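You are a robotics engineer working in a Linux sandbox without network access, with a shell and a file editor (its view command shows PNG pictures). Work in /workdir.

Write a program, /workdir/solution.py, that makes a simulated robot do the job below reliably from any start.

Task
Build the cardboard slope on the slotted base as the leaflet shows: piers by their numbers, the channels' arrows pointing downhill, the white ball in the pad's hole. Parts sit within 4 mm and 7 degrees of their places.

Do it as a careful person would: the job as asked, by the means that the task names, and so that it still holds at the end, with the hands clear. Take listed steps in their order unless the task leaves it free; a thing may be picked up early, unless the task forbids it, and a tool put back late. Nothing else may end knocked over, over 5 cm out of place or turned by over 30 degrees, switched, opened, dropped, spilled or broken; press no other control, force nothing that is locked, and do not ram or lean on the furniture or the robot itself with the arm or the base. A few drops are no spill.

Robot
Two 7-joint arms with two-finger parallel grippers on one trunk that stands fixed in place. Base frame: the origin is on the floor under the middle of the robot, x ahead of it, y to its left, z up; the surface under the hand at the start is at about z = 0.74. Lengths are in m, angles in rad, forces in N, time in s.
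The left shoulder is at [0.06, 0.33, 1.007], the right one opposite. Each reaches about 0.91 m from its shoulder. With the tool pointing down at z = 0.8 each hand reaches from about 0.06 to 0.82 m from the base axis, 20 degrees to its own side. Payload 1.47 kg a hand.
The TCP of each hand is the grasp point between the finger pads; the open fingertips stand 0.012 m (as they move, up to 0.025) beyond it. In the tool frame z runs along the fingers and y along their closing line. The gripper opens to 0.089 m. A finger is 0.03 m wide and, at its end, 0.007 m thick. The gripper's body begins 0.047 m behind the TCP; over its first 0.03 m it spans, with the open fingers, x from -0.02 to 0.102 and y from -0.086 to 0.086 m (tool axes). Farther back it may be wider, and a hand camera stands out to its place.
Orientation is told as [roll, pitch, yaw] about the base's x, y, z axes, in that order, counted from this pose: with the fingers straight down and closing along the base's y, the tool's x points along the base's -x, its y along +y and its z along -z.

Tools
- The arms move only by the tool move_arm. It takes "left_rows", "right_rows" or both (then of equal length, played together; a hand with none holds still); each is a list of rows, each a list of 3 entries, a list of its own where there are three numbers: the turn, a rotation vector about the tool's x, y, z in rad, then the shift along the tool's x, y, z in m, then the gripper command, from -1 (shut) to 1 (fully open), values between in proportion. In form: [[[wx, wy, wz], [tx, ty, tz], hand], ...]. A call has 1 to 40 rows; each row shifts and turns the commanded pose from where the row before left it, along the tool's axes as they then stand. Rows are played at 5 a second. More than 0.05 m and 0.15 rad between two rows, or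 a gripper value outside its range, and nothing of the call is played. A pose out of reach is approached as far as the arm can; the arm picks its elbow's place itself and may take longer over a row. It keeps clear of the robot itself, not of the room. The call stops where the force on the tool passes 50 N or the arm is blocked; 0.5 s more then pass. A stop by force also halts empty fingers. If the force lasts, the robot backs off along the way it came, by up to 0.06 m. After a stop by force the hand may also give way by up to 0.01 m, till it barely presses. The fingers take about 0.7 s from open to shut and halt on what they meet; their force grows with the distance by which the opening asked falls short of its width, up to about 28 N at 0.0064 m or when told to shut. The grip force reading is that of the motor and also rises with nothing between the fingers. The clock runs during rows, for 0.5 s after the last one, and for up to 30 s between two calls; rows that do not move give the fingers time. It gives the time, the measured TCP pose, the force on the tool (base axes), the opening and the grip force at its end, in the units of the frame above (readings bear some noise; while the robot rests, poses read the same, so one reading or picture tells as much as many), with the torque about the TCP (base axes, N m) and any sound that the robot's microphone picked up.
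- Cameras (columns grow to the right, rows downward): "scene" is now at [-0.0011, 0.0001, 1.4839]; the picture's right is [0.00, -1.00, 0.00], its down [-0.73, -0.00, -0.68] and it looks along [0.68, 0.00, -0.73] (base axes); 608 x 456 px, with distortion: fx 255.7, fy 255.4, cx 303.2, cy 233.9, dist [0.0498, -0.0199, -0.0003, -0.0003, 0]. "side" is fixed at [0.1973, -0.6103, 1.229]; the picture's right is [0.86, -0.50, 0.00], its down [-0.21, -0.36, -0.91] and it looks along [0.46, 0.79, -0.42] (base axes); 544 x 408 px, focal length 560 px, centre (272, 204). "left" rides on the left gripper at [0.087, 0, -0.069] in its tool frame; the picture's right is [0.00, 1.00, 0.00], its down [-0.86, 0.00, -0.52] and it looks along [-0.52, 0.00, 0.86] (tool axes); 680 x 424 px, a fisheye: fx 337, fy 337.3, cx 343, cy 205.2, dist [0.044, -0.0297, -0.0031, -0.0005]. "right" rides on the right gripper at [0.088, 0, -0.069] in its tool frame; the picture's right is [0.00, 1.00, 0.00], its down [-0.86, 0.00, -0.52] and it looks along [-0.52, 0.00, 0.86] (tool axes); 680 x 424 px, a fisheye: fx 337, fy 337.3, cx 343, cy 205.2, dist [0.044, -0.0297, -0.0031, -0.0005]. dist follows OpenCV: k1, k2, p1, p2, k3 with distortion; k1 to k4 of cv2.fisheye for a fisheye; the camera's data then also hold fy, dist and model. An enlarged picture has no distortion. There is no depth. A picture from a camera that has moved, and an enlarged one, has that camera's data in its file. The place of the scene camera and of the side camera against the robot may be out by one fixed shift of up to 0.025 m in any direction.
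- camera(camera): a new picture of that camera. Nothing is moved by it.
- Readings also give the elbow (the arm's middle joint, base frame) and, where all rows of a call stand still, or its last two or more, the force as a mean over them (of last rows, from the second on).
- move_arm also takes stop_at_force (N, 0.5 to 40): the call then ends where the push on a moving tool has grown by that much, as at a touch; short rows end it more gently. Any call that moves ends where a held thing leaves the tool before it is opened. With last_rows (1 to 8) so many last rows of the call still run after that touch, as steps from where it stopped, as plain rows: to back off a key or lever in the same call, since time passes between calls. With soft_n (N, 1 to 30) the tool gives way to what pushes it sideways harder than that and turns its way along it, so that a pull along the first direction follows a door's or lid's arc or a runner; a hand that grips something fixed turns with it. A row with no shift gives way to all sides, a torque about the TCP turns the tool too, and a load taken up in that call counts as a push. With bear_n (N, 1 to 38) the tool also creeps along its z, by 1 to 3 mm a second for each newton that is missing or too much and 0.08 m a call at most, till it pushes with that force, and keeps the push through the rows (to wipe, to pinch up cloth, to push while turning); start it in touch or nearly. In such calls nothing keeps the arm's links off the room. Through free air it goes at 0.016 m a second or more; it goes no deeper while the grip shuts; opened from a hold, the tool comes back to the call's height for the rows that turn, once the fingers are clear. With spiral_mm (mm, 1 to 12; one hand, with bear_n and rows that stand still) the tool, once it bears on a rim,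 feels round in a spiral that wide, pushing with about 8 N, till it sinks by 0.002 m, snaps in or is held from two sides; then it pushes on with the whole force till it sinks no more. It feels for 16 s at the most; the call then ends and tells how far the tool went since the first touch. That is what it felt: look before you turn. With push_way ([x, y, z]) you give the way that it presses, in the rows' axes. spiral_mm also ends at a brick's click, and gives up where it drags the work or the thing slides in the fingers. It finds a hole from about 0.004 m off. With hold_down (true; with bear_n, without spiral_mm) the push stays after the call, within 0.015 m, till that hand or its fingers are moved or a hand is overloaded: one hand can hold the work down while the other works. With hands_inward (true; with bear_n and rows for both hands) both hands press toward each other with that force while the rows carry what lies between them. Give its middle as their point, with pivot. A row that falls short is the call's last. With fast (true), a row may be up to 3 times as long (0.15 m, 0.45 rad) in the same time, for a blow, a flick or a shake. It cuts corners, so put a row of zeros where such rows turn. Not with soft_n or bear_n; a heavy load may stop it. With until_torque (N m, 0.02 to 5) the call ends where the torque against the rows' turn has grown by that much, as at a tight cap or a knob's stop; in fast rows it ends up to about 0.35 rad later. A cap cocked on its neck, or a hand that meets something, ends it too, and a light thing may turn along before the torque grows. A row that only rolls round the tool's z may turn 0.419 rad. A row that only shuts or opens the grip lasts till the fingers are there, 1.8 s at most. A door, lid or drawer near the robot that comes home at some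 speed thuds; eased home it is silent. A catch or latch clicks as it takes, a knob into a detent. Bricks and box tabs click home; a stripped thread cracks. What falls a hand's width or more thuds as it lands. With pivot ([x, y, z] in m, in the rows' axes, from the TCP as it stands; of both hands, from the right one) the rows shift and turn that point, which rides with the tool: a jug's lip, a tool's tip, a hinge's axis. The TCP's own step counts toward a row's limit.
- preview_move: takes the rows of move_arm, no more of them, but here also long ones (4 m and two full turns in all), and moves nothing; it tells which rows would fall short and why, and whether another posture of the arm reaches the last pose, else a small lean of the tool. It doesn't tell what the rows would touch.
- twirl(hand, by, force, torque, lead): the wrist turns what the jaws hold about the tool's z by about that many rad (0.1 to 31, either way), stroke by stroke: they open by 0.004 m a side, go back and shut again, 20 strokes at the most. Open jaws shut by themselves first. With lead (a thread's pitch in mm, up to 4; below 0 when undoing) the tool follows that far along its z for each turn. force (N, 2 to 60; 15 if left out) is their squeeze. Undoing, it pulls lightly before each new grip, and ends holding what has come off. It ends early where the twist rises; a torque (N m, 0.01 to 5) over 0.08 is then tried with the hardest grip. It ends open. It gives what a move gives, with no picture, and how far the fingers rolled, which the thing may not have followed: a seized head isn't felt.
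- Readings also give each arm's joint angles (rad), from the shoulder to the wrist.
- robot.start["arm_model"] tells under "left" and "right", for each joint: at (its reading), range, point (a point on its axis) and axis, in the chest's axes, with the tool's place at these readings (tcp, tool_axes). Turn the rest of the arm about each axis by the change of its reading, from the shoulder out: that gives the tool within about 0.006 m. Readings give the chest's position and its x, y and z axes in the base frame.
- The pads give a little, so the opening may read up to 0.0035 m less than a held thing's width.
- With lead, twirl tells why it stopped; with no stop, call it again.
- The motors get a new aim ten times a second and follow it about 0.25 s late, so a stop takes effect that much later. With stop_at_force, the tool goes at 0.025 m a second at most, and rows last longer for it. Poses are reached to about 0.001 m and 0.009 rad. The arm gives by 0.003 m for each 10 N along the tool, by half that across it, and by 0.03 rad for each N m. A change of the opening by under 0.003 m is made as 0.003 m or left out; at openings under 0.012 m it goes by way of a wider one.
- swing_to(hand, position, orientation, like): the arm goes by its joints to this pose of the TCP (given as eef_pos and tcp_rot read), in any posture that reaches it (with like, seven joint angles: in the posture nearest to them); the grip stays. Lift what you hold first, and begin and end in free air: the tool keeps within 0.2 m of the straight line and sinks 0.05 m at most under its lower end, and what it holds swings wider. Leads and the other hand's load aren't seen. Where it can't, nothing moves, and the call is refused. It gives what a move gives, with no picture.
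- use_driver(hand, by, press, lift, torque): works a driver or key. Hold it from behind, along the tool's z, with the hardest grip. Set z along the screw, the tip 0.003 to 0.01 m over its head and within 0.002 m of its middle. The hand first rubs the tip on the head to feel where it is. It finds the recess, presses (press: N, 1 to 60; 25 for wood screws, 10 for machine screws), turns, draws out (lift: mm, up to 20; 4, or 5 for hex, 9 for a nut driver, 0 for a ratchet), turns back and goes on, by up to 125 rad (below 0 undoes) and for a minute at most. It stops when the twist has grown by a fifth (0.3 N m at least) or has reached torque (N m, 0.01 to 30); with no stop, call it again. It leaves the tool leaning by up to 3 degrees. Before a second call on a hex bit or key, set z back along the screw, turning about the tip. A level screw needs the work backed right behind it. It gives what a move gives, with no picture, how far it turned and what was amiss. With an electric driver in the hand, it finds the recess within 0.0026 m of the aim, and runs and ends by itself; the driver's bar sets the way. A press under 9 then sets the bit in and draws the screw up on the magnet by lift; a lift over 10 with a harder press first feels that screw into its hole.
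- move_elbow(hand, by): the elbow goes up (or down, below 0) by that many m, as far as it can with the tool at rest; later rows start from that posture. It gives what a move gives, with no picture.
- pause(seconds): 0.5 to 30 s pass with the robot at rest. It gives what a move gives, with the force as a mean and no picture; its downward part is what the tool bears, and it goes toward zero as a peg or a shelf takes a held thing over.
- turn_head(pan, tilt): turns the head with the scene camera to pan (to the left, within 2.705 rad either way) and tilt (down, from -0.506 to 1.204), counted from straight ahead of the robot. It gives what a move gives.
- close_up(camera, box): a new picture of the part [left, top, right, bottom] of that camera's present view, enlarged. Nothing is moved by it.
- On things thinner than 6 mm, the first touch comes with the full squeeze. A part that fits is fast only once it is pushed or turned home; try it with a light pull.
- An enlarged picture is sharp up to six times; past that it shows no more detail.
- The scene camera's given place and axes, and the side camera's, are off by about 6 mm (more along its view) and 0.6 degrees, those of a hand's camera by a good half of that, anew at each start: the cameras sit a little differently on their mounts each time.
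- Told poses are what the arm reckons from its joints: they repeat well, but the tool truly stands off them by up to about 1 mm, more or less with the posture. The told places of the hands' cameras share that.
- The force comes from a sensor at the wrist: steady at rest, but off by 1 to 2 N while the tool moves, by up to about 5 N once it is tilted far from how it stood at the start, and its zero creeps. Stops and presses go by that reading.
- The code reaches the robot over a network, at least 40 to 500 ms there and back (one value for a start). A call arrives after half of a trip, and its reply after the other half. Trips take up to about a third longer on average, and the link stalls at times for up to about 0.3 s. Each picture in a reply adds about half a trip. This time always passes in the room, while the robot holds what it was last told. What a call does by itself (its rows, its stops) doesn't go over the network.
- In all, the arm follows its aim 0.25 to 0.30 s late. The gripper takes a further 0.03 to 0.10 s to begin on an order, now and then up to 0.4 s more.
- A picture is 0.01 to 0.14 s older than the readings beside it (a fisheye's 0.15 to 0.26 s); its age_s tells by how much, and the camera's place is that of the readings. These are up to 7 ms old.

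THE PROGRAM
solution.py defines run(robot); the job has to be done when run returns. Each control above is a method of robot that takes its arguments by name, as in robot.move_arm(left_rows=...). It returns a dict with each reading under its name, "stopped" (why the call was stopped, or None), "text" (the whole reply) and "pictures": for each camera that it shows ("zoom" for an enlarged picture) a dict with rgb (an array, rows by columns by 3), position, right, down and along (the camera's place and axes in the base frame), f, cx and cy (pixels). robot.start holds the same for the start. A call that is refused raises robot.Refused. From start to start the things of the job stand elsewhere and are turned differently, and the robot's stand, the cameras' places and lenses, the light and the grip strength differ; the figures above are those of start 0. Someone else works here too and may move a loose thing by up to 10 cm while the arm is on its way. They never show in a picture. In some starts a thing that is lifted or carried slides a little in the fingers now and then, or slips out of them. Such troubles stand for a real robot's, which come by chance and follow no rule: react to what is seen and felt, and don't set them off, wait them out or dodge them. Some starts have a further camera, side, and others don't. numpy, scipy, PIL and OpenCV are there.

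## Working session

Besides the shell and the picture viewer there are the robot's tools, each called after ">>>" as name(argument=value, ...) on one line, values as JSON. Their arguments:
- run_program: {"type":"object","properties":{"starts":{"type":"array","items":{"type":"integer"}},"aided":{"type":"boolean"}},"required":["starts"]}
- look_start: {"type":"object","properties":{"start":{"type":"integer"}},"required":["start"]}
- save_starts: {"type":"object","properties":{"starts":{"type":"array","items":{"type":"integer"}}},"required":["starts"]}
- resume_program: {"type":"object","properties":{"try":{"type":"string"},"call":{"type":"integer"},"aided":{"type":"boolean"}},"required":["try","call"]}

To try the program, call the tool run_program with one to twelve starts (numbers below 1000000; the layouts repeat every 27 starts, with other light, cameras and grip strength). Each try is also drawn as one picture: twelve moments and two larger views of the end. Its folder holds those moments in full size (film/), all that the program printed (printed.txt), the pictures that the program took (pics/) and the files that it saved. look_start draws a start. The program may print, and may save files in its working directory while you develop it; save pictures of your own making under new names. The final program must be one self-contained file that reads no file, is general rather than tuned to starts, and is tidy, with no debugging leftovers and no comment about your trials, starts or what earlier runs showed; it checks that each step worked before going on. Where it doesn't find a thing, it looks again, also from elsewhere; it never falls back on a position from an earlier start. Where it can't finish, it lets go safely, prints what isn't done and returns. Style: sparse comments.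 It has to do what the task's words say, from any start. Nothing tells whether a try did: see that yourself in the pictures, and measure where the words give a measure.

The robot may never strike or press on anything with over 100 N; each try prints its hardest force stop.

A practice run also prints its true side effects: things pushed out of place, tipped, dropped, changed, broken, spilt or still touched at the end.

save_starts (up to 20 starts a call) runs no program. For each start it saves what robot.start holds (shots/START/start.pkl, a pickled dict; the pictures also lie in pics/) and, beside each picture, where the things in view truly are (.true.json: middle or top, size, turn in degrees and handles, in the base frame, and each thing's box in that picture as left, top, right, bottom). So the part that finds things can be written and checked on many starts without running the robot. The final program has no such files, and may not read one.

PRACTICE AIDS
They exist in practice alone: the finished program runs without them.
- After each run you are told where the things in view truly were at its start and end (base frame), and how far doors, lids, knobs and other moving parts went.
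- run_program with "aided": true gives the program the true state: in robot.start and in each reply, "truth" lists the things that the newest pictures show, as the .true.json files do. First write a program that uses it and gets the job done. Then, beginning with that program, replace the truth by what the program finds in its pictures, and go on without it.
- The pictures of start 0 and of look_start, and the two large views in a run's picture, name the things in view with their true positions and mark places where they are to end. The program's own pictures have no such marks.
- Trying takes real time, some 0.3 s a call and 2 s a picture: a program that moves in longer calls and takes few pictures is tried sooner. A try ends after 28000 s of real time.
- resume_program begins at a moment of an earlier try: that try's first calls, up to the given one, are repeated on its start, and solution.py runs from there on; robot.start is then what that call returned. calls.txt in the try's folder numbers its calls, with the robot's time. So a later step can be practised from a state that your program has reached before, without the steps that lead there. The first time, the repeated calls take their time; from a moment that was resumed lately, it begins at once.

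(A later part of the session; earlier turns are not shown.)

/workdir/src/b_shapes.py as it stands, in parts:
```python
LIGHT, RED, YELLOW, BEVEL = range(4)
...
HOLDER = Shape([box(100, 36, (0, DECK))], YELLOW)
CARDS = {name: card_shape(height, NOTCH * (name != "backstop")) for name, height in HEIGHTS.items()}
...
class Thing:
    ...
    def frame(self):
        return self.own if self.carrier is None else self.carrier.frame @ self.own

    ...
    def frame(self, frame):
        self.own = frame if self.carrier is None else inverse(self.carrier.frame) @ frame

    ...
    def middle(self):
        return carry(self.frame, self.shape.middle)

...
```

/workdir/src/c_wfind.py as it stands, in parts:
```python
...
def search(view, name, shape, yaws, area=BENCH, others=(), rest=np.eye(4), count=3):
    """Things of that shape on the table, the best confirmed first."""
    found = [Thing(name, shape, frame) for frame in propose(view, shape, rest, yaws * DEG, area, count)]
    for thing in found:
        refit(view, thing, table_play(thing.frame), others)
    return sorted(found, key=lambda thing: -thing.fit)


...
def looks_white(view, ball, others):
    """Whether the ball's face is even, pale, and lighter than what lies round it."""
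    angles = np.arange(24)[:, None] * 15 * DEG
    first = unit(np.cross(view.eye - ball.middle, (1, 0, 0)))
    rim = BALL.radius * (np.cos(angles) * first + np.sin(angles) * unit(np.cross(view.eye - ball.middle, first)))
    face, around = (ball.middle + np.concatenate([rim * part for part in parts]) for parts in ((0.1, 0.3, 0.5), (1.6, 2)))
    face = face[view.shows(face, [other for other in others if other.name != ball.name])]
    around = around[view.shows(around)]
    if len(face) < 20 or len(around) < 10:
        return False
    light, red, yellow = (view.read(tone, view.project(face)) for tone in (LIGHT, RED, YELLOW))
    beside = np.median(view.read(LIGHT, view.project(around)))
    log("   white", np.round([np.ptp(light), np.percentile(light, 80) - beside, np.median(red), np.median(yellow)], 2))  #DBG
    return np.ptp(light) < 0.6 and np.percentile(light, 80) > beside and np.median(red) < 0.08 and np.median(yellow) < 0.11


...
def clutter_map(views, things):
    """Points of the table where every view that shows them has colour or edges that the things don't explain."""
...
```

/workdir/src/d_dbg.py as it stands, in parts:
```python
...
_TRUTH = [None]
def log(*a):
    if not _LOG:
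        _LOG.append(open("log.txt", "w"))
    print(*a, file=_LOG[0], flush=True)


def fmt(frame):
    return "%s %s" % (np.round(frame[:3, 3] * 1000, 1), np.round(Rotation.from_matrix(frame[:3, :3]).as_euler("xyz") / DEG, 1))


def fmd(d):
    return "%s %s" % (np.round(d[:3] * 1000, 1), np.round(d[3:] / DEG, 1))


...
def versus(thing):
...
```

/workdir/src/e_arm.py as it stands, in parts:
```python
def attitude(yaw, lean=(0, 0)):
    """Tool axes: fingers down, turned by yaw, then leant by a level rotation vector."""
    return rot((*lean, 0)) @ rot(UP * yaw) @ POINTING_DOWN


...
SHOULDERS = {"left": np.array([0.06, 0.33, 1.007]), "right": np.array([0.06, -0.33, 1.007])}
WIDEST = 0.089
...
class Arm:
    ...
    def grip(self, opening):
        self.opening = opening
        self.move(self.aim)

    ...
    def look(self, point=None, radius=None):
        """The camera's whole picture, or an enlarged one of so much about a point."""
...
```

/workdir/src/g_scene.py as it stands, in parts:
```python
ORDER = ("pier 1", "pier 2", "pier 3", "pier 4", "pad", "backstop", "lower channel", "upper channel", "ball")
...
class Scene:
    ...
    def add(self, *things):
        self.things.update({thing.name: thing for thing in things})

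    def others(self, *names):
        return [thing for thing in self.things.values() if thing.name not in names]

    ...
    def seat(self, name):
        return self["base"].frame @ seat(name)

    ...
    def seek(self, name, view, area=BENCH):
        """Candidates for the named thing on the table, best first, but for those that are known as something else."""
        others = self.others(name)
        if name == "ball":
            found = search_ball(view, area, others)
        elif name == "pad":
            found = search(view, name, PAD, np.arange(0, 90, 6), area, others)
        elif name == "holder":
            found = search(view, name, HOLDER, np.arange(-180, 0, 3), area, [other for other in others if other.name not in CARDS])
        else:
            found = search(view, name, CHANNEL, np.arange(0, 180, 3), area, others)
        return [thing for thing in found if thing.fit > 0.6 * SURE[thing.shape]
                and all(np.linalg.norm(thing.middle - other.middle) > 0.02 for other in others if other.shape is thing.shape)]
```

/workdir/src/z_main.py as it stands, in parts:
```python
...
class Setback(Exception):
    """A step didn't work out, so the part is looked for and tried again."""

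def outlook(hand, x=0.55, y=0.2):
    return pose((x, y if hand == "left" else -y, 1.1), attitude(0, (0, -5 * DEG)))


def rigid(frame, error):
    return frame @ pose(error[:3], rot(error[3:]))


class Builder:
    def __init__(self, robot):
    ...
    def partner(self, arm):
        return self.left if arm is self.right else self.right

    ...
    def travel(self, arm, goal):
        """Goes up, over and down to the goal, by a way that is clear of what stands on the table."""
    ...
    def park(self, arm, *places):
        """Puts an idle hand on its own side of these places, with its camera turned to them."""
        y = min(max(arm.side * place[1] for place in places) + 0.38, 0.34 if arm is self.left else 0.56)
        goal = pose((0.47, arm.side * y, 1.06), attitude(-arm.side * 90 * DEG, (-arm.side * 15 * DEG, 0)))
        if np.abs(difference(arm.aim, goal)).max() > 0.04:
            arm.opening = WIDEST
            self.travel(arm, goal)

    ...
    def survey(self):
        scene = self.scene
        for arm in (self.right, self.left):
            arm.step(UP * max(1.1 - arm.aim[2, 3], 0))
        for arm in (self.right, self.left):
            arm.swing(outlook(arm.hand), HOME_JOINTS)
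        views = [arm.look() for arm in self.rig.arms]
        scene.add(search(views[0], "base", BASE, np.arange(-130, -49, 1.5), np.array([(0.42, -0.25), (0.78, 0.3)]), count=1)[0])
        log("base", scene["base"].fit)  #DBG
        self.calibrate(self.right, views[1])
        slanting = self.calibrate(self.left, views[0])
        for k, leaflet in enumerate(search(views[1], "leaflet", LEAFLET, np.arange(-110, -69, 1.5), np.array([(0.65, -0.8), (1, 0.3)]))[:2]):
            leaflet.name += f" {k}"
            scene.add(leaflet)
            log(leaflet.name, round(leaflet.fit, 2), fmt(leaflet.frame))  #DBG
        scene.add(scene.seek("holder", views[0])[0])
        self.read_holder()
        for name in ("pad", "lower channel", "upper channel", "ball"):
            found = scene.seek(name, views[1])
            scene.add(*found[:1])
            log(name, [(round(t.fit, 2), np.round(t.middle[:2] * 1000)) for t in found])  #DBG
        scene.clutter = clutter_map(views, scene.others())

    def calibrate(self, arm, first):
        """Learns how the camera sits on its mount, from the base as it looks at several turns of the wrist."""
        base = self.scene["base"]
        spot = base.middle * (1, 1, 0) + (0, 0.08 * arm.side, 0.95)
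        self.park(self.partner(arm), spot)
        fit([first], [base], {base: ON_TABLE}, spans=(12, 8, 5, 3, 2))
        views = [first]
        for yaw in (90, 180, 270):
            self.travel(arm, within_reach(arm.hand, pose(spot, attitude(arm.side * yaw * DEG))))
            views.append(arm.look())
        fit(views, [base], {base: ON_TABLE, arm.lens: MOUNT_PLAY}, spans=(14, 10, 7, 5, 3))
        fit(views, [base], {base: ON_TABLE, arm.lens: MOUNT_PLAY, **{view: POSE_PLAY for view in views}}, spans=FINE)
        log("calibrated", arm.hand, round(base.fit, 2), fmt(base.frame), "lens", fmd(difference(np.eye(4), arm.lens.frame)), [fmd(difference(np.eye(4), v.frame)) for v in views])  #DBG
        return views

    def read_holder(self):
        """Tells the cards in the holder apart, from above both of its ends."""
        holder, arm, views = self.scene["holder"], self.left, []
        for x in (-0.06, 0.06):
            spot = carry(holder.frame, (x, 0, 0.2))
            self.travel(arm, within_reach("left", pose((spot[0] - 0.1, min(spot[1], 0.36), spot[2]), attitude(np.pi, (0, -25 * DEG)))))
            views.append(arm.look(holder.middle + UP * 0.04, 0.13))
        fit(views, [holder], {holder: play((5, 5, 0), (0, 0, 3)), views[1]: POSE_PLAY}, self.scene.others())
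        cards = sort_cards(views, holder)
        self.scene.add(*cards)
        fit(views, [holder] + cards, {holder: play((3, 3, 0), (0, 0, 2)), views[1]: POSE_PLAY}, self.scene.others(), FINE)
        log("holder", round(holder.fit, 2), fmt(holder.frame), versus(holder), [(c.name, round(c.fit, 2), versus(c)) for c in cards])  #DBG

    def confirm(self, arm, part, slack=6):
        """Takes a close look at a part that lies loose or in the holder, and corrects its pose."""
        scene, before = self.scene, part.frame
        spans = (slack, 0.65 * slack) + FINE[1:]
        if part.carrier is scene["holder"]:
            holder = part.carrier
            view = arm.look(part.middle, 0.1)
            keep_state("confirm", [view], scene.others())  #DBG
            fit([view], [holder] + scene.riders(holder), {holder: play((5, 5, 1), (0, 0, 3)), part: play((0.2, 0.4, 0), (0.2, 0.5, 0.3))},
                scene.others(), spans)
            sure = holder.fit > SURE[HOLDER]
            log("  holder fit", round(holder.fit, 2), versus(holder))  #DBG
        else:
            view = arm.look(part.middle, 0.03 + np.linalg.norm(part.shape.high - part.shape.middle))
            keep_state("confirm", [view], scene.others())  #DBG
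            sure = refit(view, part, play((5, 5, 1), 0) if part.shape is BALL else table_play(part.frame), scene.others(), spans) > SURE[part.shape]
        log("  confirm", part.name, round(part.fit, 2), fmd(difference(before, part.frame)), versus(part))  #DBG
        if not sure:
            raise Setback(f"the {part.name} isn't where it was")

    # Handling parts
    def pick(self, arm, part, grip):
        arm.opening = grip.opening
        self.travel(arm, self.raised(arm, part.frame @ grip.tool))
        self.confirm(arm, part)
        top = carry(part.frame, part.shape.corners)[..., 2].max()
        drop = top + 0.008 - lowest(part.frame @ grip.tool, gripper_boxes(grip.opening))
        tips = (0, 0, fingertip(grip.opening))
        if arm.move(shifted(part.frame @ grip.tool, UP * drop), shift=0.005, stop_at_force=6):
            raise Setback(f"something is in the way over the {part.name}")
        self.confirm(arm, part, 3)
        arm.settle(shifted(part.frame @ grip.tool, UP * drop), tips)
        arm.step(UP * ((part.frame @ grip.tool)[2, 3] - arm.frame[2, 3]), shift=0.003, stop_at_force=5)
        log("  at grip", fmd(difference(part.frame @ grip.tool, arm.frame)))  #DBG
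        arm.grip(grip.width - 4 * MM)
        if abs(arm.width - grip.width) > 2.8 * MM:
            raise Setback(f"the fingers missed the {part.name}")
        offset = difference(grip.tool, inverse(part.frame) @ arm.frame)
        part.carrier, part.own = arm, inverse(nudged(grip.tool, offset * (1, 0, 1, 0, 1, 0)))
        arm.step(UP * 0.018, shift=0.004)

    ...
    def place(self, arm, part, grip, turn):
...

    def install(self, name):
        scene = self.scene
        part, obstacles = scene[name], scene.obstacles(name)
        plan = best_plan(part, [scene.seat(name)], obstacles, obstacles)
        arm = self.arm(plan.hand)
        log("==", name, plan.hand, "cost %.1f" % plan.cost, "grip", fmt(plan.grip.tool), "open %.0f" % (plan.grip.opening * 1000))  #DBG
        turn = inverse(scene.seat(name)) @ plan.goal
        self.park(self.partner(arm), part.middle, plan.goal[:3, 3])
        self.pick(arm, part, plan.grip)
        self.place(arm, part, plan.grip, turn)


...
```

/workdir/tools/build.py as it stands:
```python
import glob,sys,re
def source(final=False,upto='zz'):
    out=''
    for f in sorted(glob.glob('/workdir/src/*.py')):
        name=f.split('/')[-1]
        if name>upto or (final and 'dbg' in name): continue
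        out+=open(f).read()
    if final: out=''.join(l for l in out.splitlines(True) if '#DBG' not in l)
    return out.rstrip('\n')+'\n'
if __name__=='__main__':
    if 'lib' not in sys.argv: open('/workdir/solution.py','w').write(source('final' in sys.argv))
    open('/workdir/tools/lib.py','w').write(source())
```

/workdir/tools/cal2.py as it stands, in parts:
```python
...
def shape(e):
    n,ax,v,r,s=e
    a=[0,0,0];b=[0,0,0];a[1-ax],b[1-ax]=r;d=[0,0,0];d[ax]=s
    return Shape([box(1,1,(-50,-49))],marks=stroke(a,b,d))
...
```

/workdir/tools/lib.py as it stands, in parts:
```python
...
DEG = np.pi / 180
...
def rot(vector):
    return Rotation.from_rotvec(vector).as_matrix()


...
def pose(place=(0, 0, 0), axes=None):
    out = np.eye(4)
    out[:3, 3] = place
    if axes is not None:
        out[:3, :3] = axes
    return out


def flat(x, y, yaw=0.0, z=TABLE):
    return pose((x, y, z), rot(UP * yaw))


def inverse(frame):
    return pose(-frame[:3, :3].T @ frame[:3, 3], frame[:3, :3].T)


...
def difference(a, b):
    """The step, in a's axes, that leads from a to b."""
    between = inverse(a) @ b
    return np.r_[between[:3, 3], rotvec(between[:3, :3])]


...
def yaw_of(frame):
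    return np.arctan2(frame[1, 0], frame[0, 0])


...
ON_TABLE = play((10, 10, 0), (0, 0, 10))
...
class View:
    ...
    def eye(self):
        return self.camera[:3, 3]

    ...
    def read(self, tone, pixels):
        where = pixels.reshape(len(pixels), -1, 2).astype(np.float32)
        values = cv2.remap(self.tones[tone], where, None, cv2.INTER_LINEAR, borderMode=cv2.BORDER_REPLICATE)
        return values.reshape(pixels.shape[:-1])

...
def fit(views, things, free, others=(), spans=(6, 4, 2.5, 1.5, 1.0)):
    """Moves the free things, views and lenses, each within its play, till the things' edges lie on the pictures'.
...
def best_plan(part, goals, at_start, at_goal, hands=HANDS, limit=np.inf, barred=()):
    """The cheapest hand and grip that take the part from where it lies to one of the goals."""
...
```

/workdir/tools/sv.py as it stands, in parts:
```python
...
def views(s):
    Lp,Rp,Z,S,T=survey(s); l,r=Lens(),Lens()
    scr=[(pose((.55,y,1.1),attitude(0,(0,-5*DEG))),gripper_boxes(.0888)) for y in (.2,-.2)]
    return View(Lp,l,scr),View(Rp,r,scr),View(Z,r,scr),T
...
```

View /workdir/runs/014_start1/film.png

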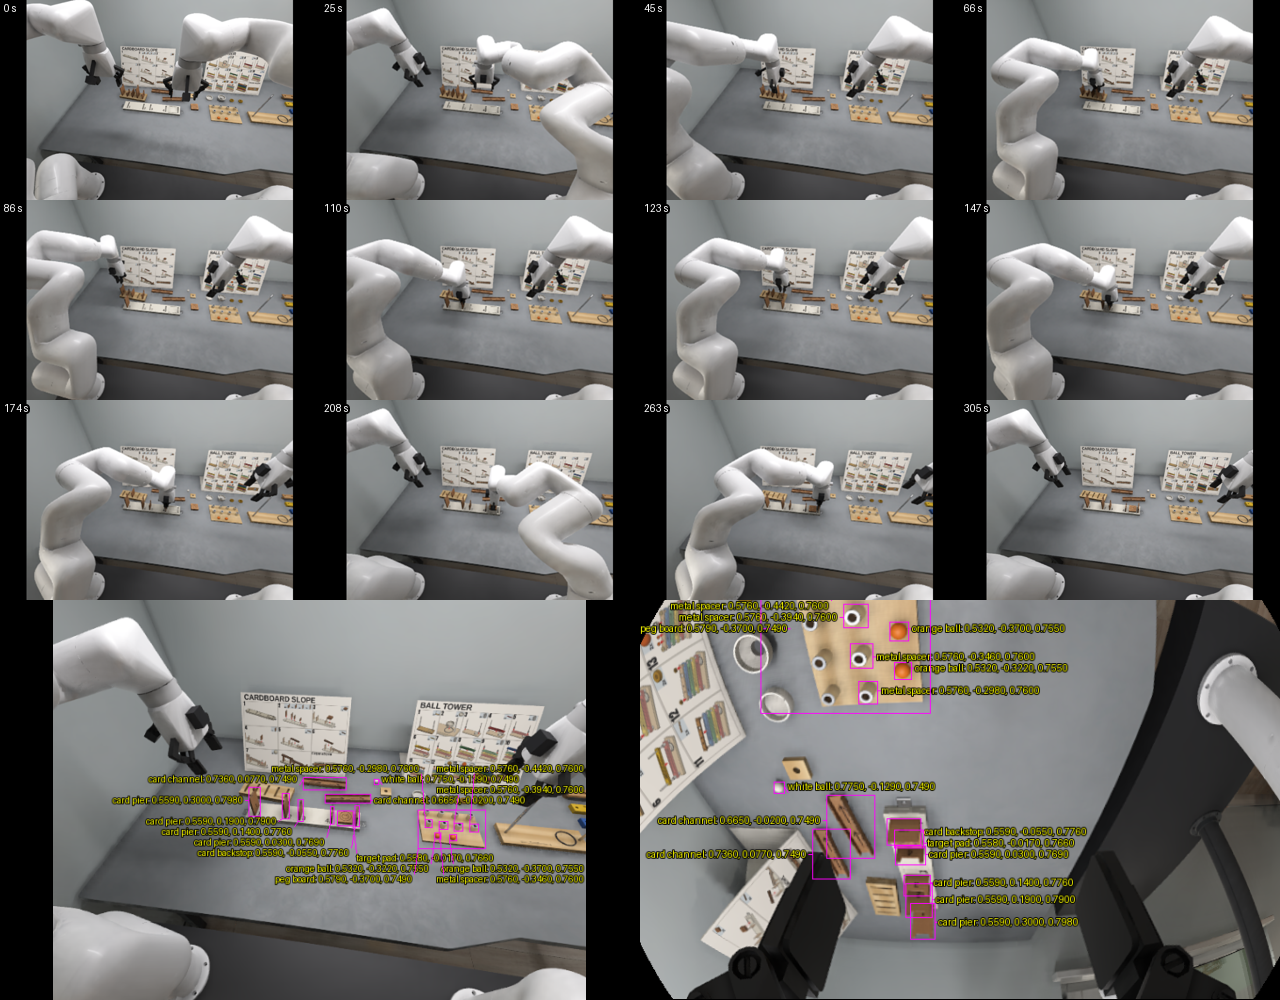

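```bash
cd /workdir
python - <<'E'
def sub(f,a,b):
    s=open(f).read(); assert s.count(a)==1,(f,a,s.count(a)); open(f,'w').write(s.replace(a,b))
f='src/z_main.py'
sub(f,'''def rigid(frame, error):
    return frame @ pose(error[:3], rot(error[3:]))


''','')
sub(f,'''        fit([first], [base], {base: ON_TABLE}, spans''','''        base.frame = flat(*base.frame[:2, 3], yaw_of(base.frame))
        fit([first], [base], {base: ON_TABLE}, spans''')
sub(f,'''        scene.add(scene.seek("holder", views[0])[0])
        self.read_holder()
        for name in ("pad", "lower channel", "upper channel", "ball"):
            found = scene.seek(name, views[1])
            scene.add(*found[:1])
            log(name, [(round(t.fit, 2), np.round(t.middle[:2] * 1000)) for t in found])  #DBG
        scene.clutter = clutter_map(views, scene.others())
''','''        scene.add(*scene.seek("holder", views[0])[:1])
        self.read_holder()
        for name in ("pad", "lower channel", "upper channel", "ball"):
            scene.add(*scene.seek(name, views[1])[:1])
        scene.clutter = clutter_map(views, scene.others())

    def outlooks(self, point):
        """The hands in turn, each brought to a place with a wide view; the places nearest to the point come first."""
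        for hand, x, y in sorted(OUTLOOKS, key=lambda place: np.linalg.norm(point[:2] - (0.12, 0) - place[1:])):
            arm = self.arm(hand)
            self.park(self.partner(arm), (x, y))
            arm.opening = WIDEST
            self.travel(arm, pose((x, y, 1.06), attitude(arm.side * 25 * DEG + azimuth(hand, (x, y)), (0, -5 * DEG))))
            yield arm

    def find(self, name, point):
        """Searches for a thing that isn't where it was; the point is where it was last seen."""
        scene = self.scene
        for arm in self.outlooks(point):
            for thing in scene.seek(name, arm.look()):
                if self.confirm(arm, thing):
                    scene.add(thing)
                    return thing
        raise Stuck(f"the {name} can't be found")
''')
sub(f,'''def outlook(''','''class Stuck(Exception):
    """The job can't be finished."""


OUTLOOKS = (("right", 0.55, -0.2), ("left", 0.55, 0.2), ("right", 0.6, -0.38), ("right", 0.42, -0.1), ("left", 0.42, 0.15),
            ("right", 0.42, -0.4))


def azimuth(hand, point):
    return np.arctan2(point[1] - SHOULDERS[hand][1], point[0] - SHOULDERS[hand][0])


def outlook(''')
sub(f,'''        if not sure:
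            raise Setback(f"the {part.name} isn't where it was")
''','''        return sure
''')
sub(f,'''        if part.carrier is scene["holder"]:''','''        if part.carrier is not None and part.carrier.shape is HOLDER:''')
sub(f,'''        self.confirm(arm, part)
        top =''','''        if not self.confirm(arm, part):
            raise Lost(f"the {part.name} isn't where it was")
        top =''')
sub(f,'''        self.confirm(arm, part, 3)
''','''        if not self.confirm(arm, part, 3):
            raise Lost(f"the {part.name} isn't where it was")
''')
sub(f,'''class Stuck(''','''class Lost(Setback):
    """The part isn't where it was thought to be."""


class Stuck(''')
s=open(f).read()
s=s[:s.index('    def install(self, name):')]+'''    def transfer(self, part):
        scene = self.scene
        obstacles = scene.obstacles(part.name)
        plan = best_plan(part, [scene.seat(part.name)], obstacles, obstacles)
        if plan is None:
            raise Stuck(f"the {part.name} is out of reach")
        arm = self.arm(plan.hand)
        log("==", part.name, plan.hand, "cost %.1f" % plan.cost, "grip", fmt(plan.grip.tool), "open %.0f" % (plan.grip.opening * 1000))  #DBG
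        turn = inverse(scene.seat(part.name)) @ plan.goal
        self.park(self.partner(arm), part.middle, plan.goal[:3, 3])
        self.pick(arm, part, plan.grip)
        self.place(arm, part, plan.grip, turn)

    def choose_channels(self):
        """Names the two channels so that each is handy for its place."""
        scene, names = self.scene, ("lower channel", "upper channel")
        channels = [scene[name] for name in names]

        def cost(channel, name):
            obstacles = scene.obstacles(channel.name, *names[:name == names[1]])
            plan = best_plan(channel, [scene.seat(name)], obstacles, scene.obstacles(*names))
            return plan.cost if plan else 100

        for channel, name in zip(min((channels, channels[::-1]), key=lambda pair: sum(map(cost, pair, names))), names):
            channel.name = name
        scene.add(*channels)

    def install(self, name):
        scene = self.scene
        if name == "lower channel":
            self.choose_channels()
        for _ in range(5):
            part = scene.things.get(name) or self.find(name, scene["base"].middle)
            try:
                self.transfer(part)
                return
            except Setback as error:
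                log("SETBACK", name, error)  #DBG
                where = part.middle
                if part.name in CARDS and part.carrier is scene["holder"]:
                    holder = self.find("holder", where)
                    for card in [scene[other] for other in CARDS if getattr(scene[other].carrier, "shape", None) is HOLDER]:
                        card.carrier = holder
                    continue
                del scene.things[name]
                if part.name in CARDS:
                    for arm in self.rig.arms:  #DBG
                        arm.look(); log("TRUTH", [t for t in _TRUTH[0] or [] if "card" in t["name"] and "channel" not in t["name"]])  #DBG
                    raise Stuck("card lost")
                self.find(name, where)
        raise Stuck(f"the {name} won't go into its place")


def run(robot):
    builder = Builder(robot)
    builder.survey()
    for name in ORDER:
        try:
            builder.install(name)
        except (Stuck, Setback) as error:
            log("STUCK", error)
            builder.scene.things.pop(name, None)
    for arm in builder.rig.arms:
        builder.park(arm, (0, 0))
'''
open(f,'w').write(s)
sub('src/g_scene.py','''if other.name not in CARDS])''','''if other.shape.tone != RED or other.name not in CARDS])''')
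sub('src/g_scene.py','''if other.shape.tone != RED or other.name not in CARDS])''','''if other.name not in CARDS])''')
sub('src/c_wfind.py','''    log("   white", np.round([np.ptp(light), np.percentile(light, 80) - beside, np.median(red), np.median(yellow)], 2))  #DBG
''','')
sub(f,'''[(c.name, round(c.fit, 2), versus(c)) for c in cards]''','''[c.name[-1] + " %.2f" % c.fit for c in cards]''')
sub(f,''', [fmd(difference(np.eye(4), v.frame)) for v in views])''',''')''')
E
python tools/build.py; python -c "import solution"
cat > tools/brief.py <<'E'
import sys,glob,re
for d in sorted(glob.glob('/workdir/runs/'+sys.argv[1]+'*')):
    print(d.split('/')[-1],end=': ')
    try: L=open(d+'/log.txt').read().splitlines()
    except Exception: print('no log'); continue
    for l in L:
        if l.startswith('=='):
            w=l.split(' cost ')[0].split()[1:]; print(' %s%s:%s'%(w[0][:2],w[-2][-1] if w[-2][-1].isdigit() else '',w[-1][0].upper()),end='')
        elif 'SPIRAL' in l: print('~',end='')
        elif l.startswith(('SETBACK','STUCK','NOTE')): print('\n     ',l.replace('; the commanded pose is now the measured one','')[:150],end='\n    ')
        elif 'TEXT' in l and ('thud' in l or 'ound' in l): print('\n     ',l.strip()[:120],end='\n    ')
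        elif 'inspect' in l:
            m=re.search(r'part ([\d.]+) \[([^\]]*)\] \[([^\]]*)\]',l); v=[abs(float(x)) for x in m.group(2).split()]; a=[abs(float(x)) for x in m.group(3).split()]
            if float(m.group(1))<0.6 or max(v)>2.8 or max(a)>2.8: print(' <%s>'%m.group(0),end='')
    print()
    p=open(d+'/printed.txt').read().strip()
    if p: print('   PRINTED',p[-400:])
E
```

```text
(no output)
```

>>> run_program(starts=[1,2,3,6], aided=true)

```text
start 1: the program ran to its end; ended at 406 s after 222 calls; force stops 0; side effects: none; picture: runs/015_start1/film.png
truly, at the start (base frame, m): card pier middle [0.658, 0.25, 0.798], turned -96.0 degrees; card pier middle [0.67, 0.37, 0.79], turned -96.0 degrees; card pier middle [0.654, 0.211, 0.776], turned -96.0 degrees; card pier middle [0.666, 0.33, 0.769], turned -96.0 degrees; card backstop middle [0.662, 0.29, 0.776], turned -96.0 degrees; card channel middle [0.665, -0.02, 0.749], turned -84.0 degrees; card channel middle [0.735, 0.077, 0.749], turned -92.0 degrees; target pad middle [0.61, -0.171, 0.748], turned -87.0 degrees; white ball middle [0.775, -0.129, 0.749], turned 150.0 degrees; pier holder middle [0.662, 0.29, 0.749], turned -96.0 degrees; metal spacer middle [0.576, -0.298, 0.76], turned -90.0 degrees; orange ball middle [0.532, -0.322, 0.755], turned 90.0 degrees
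truly, at the end (base frame, m): card pier middle [0.559, 0.299, 0.798], turned -90.0 degrees; card pier middle [0.559, 0.19, 0.79], turned -90.0 degrees; card pier middle [0.559, 0.14, 0.776], turned -91.0 degrees; card pier middle [0.559, 0.03, 0.769], turned -90.0 degrees; card backstop middle [0.559, -0.055, 0.776], turned -90.0 degrees; card channel middle [0.559, 0.083, 0.793], turned -90.0 degrees; card channel middle [0.56, 0.242, 0.836], turned -90.0 degrees; target pad middle [0.56, -0.018, 0.766], turned -90.0 degrees; white ball middle [0.56, -0.018, 0.781], turned 73.0 degrees; orange ball middle [0.532, -0.37, 0.755], turned 90.0 degrees; orange ball middle [0.532, -0.322, 0.755], turned 90.0 degrees; metal spacer middle [0.576, -0.394, 0.76], turned -90.0 degrees; metal spacer middle [0.576, -0.346, 0.76], turned -90.0 degrees; metal spacer middle [0.576, -0.442, 0.76], turned -90.0 degrees; metal spacer middle [0.576, -0.298, 0.76], turned -90.0 degrees; peg board middle [0.579, -0.37, 0.749], turned -90.0 degrees

start 2: the program ran to its end; ended at 484 s after 257 calls; force stops 0; side effects: none; picture: runs/015_start2/film.png
truly, at the start (base frame, m): card pier middle [0.671, 0.213, 0.798], turned -74.0 degrees; card pier middle [0.638, 0.328, 0.79], turned -74.0 degrees; card pier middle [0.682, 0.175, 0.776], turned -74.0 degrees; card pier middle [0.649, 0.29, 0.769], turned -74.0 degrees; card backstop middle [0.66, 0.251, 0.776], turned -74.0 degrees; card channel middle [0.636, -0.175, 0.749], turned -94.0 degrees; card channel middle [0.717, 0.044, 0.749], turned -120.0 degrees; target pad middle [0.555, -0.276, 0.748], turned 131.0 degrees; white ball middle [0.74, -0.166, 0.749], turned -165.0 degrees; pier holder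 middle [0.66, 0.251, 0.749], turned -74.0 degrees; metal spacer middle [0.576, -0.398, 0.76], turned -90.0 degrees; orange ball middle [0.532, -0.422, 0.755], turned 90.0 degrees; metal spacer middle [0.624, -0.398, 0.76], turned -90.0 degrees; ball rest middle [0.724, -0.265, 0.745], turned -90.0 degrees; metal spacer middle [0.576, -0.446, 0.76], turned -90.0 degrees; orange ball middle [0.532, -0.47, 0.755], turned 90.0 degrees
truly, at the end (base frame, m): card pier middle [0.559, 0.2, 0.798], turned -90.0 degrees; card pier middle [0.559, 0.09, 0.79], turned -90.0 degrees; card pier middle [0.559, 0.04, 0.776], turned -90.0 degrees; card pier middle [0.559, -0.07, 0.769], turned -90.0 degrees; card backstop middle [0.559, -0.155, 0.776], turned -90.0 degrees; card channel middle [0.558, -0.015, 0.793], turned -90.0 degrees; card channel middle [0.559, 0.143, 0.836], turned -90.0 degrees; target pad middle [0.558, -0.117, 0.766], turned -180.0 degrees; white ball middle [0.74, -0.166, 0.749], turned -165.0 degrees; orange ball middle [0.532, -0.422, 0.755], turned 90.0 degrees; metal spacer middle [0.576, -0.398, 0.76], turned -90.0 degrees; orange ball middle [0.532, -0.47, 0.755], turned 90.0 degrees; metal spacer middle [0.576, -0.446, 0.76], turned -90.0 degrees; metal spacer middle [0.624, -0.398, 0.76], turned -90.0 degrees; metal spacer middle [0.576, -0.494, 0.76], turned -90.0 degrees; metal spacer middle [0.624, -0.446, 0.76], turned -90.0 degrees

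start 3: the program ran to its end; ended at 344 s after 189 calls; force stops 0; side effects: none; picture: runs/015_start3/film.png
truly, at the start (base frame, m): card pier middle [0.68, 0.157, 0.798], turned -96.0 degrees; card pier middle [0.693, 0.276, 0.79], turned -96.0 degrees; card pier middle [0.676, 0.117, 0.776], turned -96.0 degrees; card pier middle [0.689, 0.236, 0.769], turned -96.0 degrees; card backstop middle [0.684, 0.196, 0.776], turned -96.0 degrees; card channel middle [0.634, -0.033, 0.749], turned 90.0 degrees; card channel middle [0.714, -0.054, 0.749], turned -90.0 degrees; target pad middle [0.636, -0.243, 0.748], turned -99.0 degrees; white ball middle [0.785, -0.21, 0.749], turned -22.0 degrees; metal spacer middle [0.576, -0.398, 0.76], turned -90.0 degrees; orange ball middle [0.532, -0.422, 0.755], turned 90.0 degrees; metal spacer middle [0.624, -0.398, 0.76], turned -90.0 degrees; ball rest middle [0.724, -0.265, 0.745], turned -90.0 degrees; metal spacer middle [0.576, -0.446, 0.76], turned -90.0 degrees; orange ball middle [0.532, -0.47, 0.755], turned 90.0 degrees; metal spacer middle [0.624, -0.446, 0.76], turned -90.0 degrees
truly, at the end (base frame, m): card pier middle [0.559, 0.2, 0.798], turned -90.0 degrees; card pier middle [0.559, 0.09, 0.79], turned -90.0 degrees; card pier middle [0.559, 0.038, 0.776], turned -90.0 degrees; card pier middle [0.559, -0.071, 0.769], turned -90.0 degrees; card backstop middle [0.686, 0.196, 0.781], turned -97.0 degrees; card channel middle [0.593, 0.059, 0.8], turned -160.0 degrees; card channel middle [0.559, -0.019, 0.793], turned -89.0 degrees; target pad middle [0.559, -0.121, 0.768], turned -90.0 degrees; white ball middle [0.785, -0.21, 0.749], turned -22.0 degrees; orange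 ball middle [0.532, -0.422, 0.755], turned 90.0 degrees; metal spacer middle [0.576, -0.398, 0.76], turned -90.0 degrees; orange ball middle [0.532, -0.47, 0.755], turned 90.0 degrees; metal spacer middle [0.576, -0.446, 0.76], turned -90.0 degrees; metal spacer middle [0.624, -0.398, 0.76], turned -90.0 degrees; metal spacer middle [0.576, -0.494, 0.76], turned -90.0 degrees; metal spacer middle [0.624, -0.446, 0.76], turned -90.0 degrees

start 6: the program ran to its end; ended at 493 s after 250 calls; force stops 0; side effects: none; picture: runs/015_start6/film.png
truly, at the start (base frame, m): card pier middle [0.71, 0.206, 0.798], turned -79.0 degrees; card pier middle [0.687, 0.324, 0.79], turned -79.0 degrees; card pier middle [0.717, 0.167, 0.776], turned -79.0 degrees; card pier middle [0.695, 0.285, 0.769], turned -79.0 degrees; card backstop middle [0.702, 0.246, 0.776], turned -79.0 degrees; card channel middle [0.671, -0.061, 0.749], turned 93.0 degrees; card channel middle [0.728, -0.142, 0.749], turned -92.0 degrees; target pad middle [0.639, -0.254, 0.748], turned 70.0 degrees; white ball middle [0.576, -0.243, 0.749], turned -68.0 degrees; pier holder middle [0.702, 0.246, 0.749], turned -79.0 degrees; metal spacer middle [0.576, -0.398, 0.76], turned -90.0 degrees; orange ball middle [0.532, -0.422, 0.755], turned 90.0 degrees; ball rest middle [0.724, -0.265, 0.745], turned -90.0 degrees; metal spacer middle [0.624, -0.398, 0.76], turned -90.0 degrees; metal spacer middle [0.576, -0.446, 0.76], turned -90.0 degrees; orange ball middle [0.532, -0.47, 0.755], turned 90.0 degrees
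truly, at the end (base frame, m): card pier middle [0.559, 0.2, 0.798], turned -90.0 degrees; card pier middle [0.559, 0.09, 0.79], turned -90.0 degrees; card pier middle [0.559, 0.04, 0.776], turned -90.0 degrees; card pier middle [0.559, -0.07, 0.769], turned -90.0 degrees; card backstop middle [0.559, -0.155, 0.776], turned -90.0 degrees; card channel middle [0.559, -0.016, 0.793], turned -90.0 degrees; card channel middle [0.558, 0.143, 0.836], turned -90.0 degrees; target pad middle [0.558, -0.118, 0.766], turned 90.0 degrees; white ball middle [0.576, -0.243, 0.749], turned -68.0 degrees; orange ball middle [0.532, -0.422, 0.755], turned 90.0 degrees; metal spacer middle [0.576, -0.398, 0.76], turned -90.0 degrees; orange ball middle [0.532, -0.47, 0.755], turned 90.0 degrees; metal spacer middle [0.576, -0.446, 0.76], turned -90.0 degrees; metal spacer middle [0.576, -0.494, 0.76], turned -90.0 degrees; metal spacer middle [0.624, -0.398, 0.76], turned -90.0 degrees; metal spacer middle [0.624, -0.446, 0.76], turned -90.0 degrees
```

```bash
cd /workdir; python tools/brief.py 015
```

```text
015_start1:  pi1:L pi2:L pi3:L pi4:L pa:R ba:L lo:R
      SETBACK lower channel the lower channel isn't where it was
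     lo:L up:L ba:R <part 0.15 [-1.2 -0.5  0.5] [ 0. -0. -0.]> <part 0.50 [ 0.9  0.  -0.4] [-0. -0. -0.]>
015_start2:  pi1:L pi2:L pi3:L~ pi4:L pa:R~ ba:L <part 0.85 [0.  3.2 0.9] [-0.2 -0.5 -0.9]>~ <part 0.50 [-1.7 -2.5  0.1] [-2.   1.2  0.2]> lo:R up:R ba:R
      SETBACK ball the ball isn't where it was
     ba:R
      SETBACK ball the ball isn't where it was
     ba:R
      SETBACK ball the ball isn't where it was
     ba:R
      SETBACK ball the ball isn't where it was
     ba:R
      SETBACK ball the ball isn't where it was
    
      STUCK the ball won't go into its place
    
015_start3:  pi1:L pi2:L pi3:L pi4:L pa:R <part 1.00 [-1.9  0.3  0.9] [ 0.   5.6 -0.5]> ba:L
      SETBACK backstop the left arm was stopped: stopped in row 6 (left hand): the held thing left the tool
    
      STUCK card lost
     lo:R up:R~ <part 0.22 [-1.9  0.3  0.8] [-0.8 -0.2  0.4]>
      STUCK the ball is out of reach
    
015_start6:  pi1:L pi2:L pi3:L~ pi4:L <part 0.88 [ 0.2  3.  -0.1] [-0.2 -0.2  0.3]>~ pa:R ba:L~ <part 0.44 [-0.3  0.2  0.5] [-0.5 -0.5  0.5]> lo:R up:R <part 0.97 [ 1.1  0.6 -3.9] [ 0.3 -2.4 -0.6]> ba:R
      SETBACK ball the ball isn't where it was
     ba:R
      SETBACK ball the ball isn't where it was
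     ba:R
      SETBACK ball the ball isn't where it was
     ba:R
      SETBACK ball the ball isn't where it was
     ba:R
      SETBACK ball the ball isn't where it was
    
      STUCK the ball won't go into its place
    
```

```bash
cd /workdir; grep -A9 "== ball" runs/015_start2/log.txt | head -12 | cut -c1-200; grep -A9 "== ball" runs/015_start6/log.txt | head -10 | cut -c1-200; echo; grep -A32 "== ball" runs/015_start1/log.txt | cut -c1-200; grep -A6 "== lower" runs/015_start1/log.txt | head -8 | cut -c1-200
```

```text
== ball right cost 7.0 grip [ 0.6 -0.4 20.6] [180. -12. -30.] open 33
    #192 339s l [ 471.6  262.1 1059.1] y-90.4 l[-15.2  -0. ] w88.9/0 F[ 0.5 -0.4  0.4] e0.36  
    #193 344s r [ 739.2 -166.9  893.7] y150.1 l[-5.8 -9.9] w32.5/0 F[ 0.1 -0.4 -0.1] e-0.37  
    #194 view 66 right
  confirm ball 1.0 [-1.3  0.7 -0.1] [0. 0. 0.] vs truth [-1.   1.   0.4]
    #195 349s r [ 737.4 -166.2  790. ] y150.2 l[ -5.9 -10. ] w32.5/0 F[ 0.1 -0.3  0.2] e-0.38 {'stop_at_force': 6} 
    #196 view 67 right
  confirm ball 0.58 [ 0.2 -0.2 -0. ] [0. 0. 0.] vs truth [-0.8  0.8  0.3]
SETBACK ball the ball isn't where it was
    #197 350s l [ 471.1  180.5 1059.5] y-90.5 l[-15.2  -0.1] w88.9/0 F[ 0.7 -0.5  0.3] e0.35  
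--
== ball right cost 7.0 grip [ 0.5 -0.5 20.6] [180. -12. -45.] open 33
== ball right cost 5.5 grip [-1.3 -4.8 20. ] [ 180.    0. -105.] open 33
    #199 350s l [ 469.9  260.8 1060.2] y-90.2 l[-14.9   0.3] w88.8/0 F[ 0.2  0.7 -0.2] e0.35  
    #200 356s r [ 572.9 -246.7  891.7] y75.2 l[ 0. -1.] w33.3/0 F[0.7 0.5 0. ] e-0.26  
    #201 view 66 right
  confirm ball 0.92 [3.7 1.3 0.1] [0. 0. 0.] vs truth [0.2 0.6 0.6]
    #202 361s r [ 579.2 -245.3  789.4] y75.4 l[-0.  -0.9] w33.3/0 F[ 0.9  0.2 -0.1] e-0.22 {'stop_at_force': 6} 
    #203 view 67 right
  confirm ball 0.65 [-0.3 -0.5 -0. ] [0. 0. 0.] vs truth [-0.1  0.1  0.5]
SETBACK ball the ball isn't where it was
    #204 363s l [ 469.7  179.5 1060. ] y-90.2 l[-14.8   0.3] w88.8/0 F[ 0.9  0.6 -0.7] e0.34  

== ball right cost 7.8 grip [-2.8  0.7 20.4] [180. -22. -15.] open 33
    #200 366s l [ 468.8  340.8 1059.3] y-90.3 l[-14.8   0. ] w88.9/0 F[-0.3 -0.3 -0.1] e0.38  
    #201 370s r [ 774.4 -129.2  886.4] y164.8 l[ -6.1 -21.8] w32.8/0 F[-1.5 -0.5 -0.4] e-0.34  
    #202 view 70 right
  confirm ball 1.0 [-0.9 -0.9  0. ] [0. 0. 0.] vs truth [-1.2 -0.1  0.5]
    #203 375s r [ 775.1 -130.8  794.5] y164.7 l[ -6.1 -21.7] w32.8/0 F[-1.4 -0.6 -0.7] e-0.35 {'stop_at_force': 6} 
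    #204 view 71 right
  confirm ball 1.0 [0.  0.  0.2] [0. 0. 0.] vs truth [-1.2 -0.1  0.7]
    #205 376s r [ 771.3 -128.9  792.9] y164.7 l[ -6.1 -21.9] w32.8/0 F[-1.4 -0.5 -0.6] e-0.35  
    #206 377s r [ 771.4 -127.9  792.9] y165.1 l[ -5.4 -21.3] w32.8/0 F[-1.3 -0.8 -0.7] e-0.35  
    #207 378s r [ 770.3 -129.   792. ] y165.1 l[ -5.4 -21.3] w32.8/0 F[-1.7 -0.8 -0.5] e-0.35  
    #208 379s r [ 771.  -127.6  792.6] y165.1 l[ -5.4 -21.3] w32.8/0 F[-1.4 -0.6 -0.6] e-0.35  
    #209 382s r [ 771.4 -128.2  770.4] y165.1 l[ -5.4 -21.3] w32.8/0 F[-1.5 -0.7 -0.4] e-0.35 {'stop_at_force': 5} 
  at grip [ 0.4 -0.2 -0.1] [ 0.3  0.  -0.1]
    #210 383s r [ 771.3 -128.2  770.2] y165.1 l[ -5.4 -21.3] w18.7/18 F[-1.4 -0.8 -0.4] e-0.35  
    #211 385s r [ 771.  -127.6  789.4] y165.1 l[ -5.4 -21.3] w18.7/18 F[-1.2 -0.4 -0.6] e-0.35  
    #212 390s r [559.6 -26.  824. ] y89.5 l[ 0.1 -0.5] w18.7/18 F[-0.4  0.3  0.4] e-0.36  
    #213 view 72 right
  inspect ball base 0.35 [-1.   0.1  0.3] [-0.   0.   0.9] part 0.15 [-1.2 -0.5  0.5] [ 0. -0. -0.] dev [ 1.8  0.7 23.8] [0. 0. 0.] vs truth [-1.   2.   1.9]
    #214 392s r [564.4 -26.1 807.3] y90.0 l[ 0.1 -0.4] w18.7/18 F[-0.4  0.1  0.5] e-0.36 {'stop_at_force': 5} 
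    #215 view 73 right
  inspect ball base 0.32 [-0.2  0.2  0.2] [-0.  0.  0.] part 0.50 [ 0.9  0.  -0.4] [-0. -0. -0.] dev [2.8 5.5 6.2] [0. 0. 0.] vs truth [-1.   1.3  0.5]
    #216 394s r [558.6 -24.1 807.6] y90.0 l[ 0.1 -0.4] w18.7/18 F[-0.3  0.   0.7] e-0.36  
    #217 395s r [558.7 -23.1 806.8] y90.0 l[ 0.1 -0.4] w18.7/18 F[-0.5  0.   0.5] e-0.36  
  ready [-0.3 -0.2  5.7] [0. 0. 0.]
    #218 398s r [559.  -22.7 801.5] y90.0 l[ 0.1 -0.4] w18.7/18 F[-0.2  0.   1.1] e-0.36 {'stop_at_force': 4} stopped in row 9 (right hand): the force on the tool changed by as much as was asked; the 
  down [-0.6  0.1  0.4] [0. 0. 0.]
    #219 399s r [559.  -22.6 801.5] y90.0 l[ 0.1 -0.4] w24.4/0 F[-0.2  0.1  0.6] e-0.36  
    #220 401s r [558.7 -23.  836.4] y90.0 l[ 0.1 -0.4] w24.4/0 F[-0.4  0.   0.5] e-0.36  
    #221 view 74 right
  inspect ball base 0.38 [-0.3  0.2  0.2] [-0.  -0.  -0.1] part 1.00 [0.8 0.  0.4] [-0. -0. -0.] dev [0.2 0.3 0.5] [0. 0. 0.] vs truth [-1.2  0.1  1. ]
    #222 405s r [ 471.9 -381.5 1058.9] y90.1 l[15.2 -0.6] w88.9/0 F[-1.4 -0.5  0.3] e-0.57  
== lower channel right cost 0.8 grip [15.   0.  29.7] [180.   0.  -0.] open 42
    #155 262s l [ 469.2  340.3 1059.4] y-90.0 l[-15.2   0. ] w88.9/0 F[ 0.  -0.2 -0.1] e0.37  
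    #156 267s r [670.7 -33.7 880.9] y96.4 l[ 0.  -0.2] w41.6/0 F[0.3 0.3 0.1] e-0.30  
    #157 view 56 right
  confirm lower channel 0.99 [ 0.8 -3.3  4.7] [ 0.2 -0.3  0.1] vs truth [-1.3  0.6  3.3]
    #158 272s r [667.4 -34.6 794.6] y96.4 l[ 0.  -0.2] w41.6/0 F[0.  0.2 0.6] e-0.32 {'stop_at_force': 6} 
    #159 view 57 right
--
```

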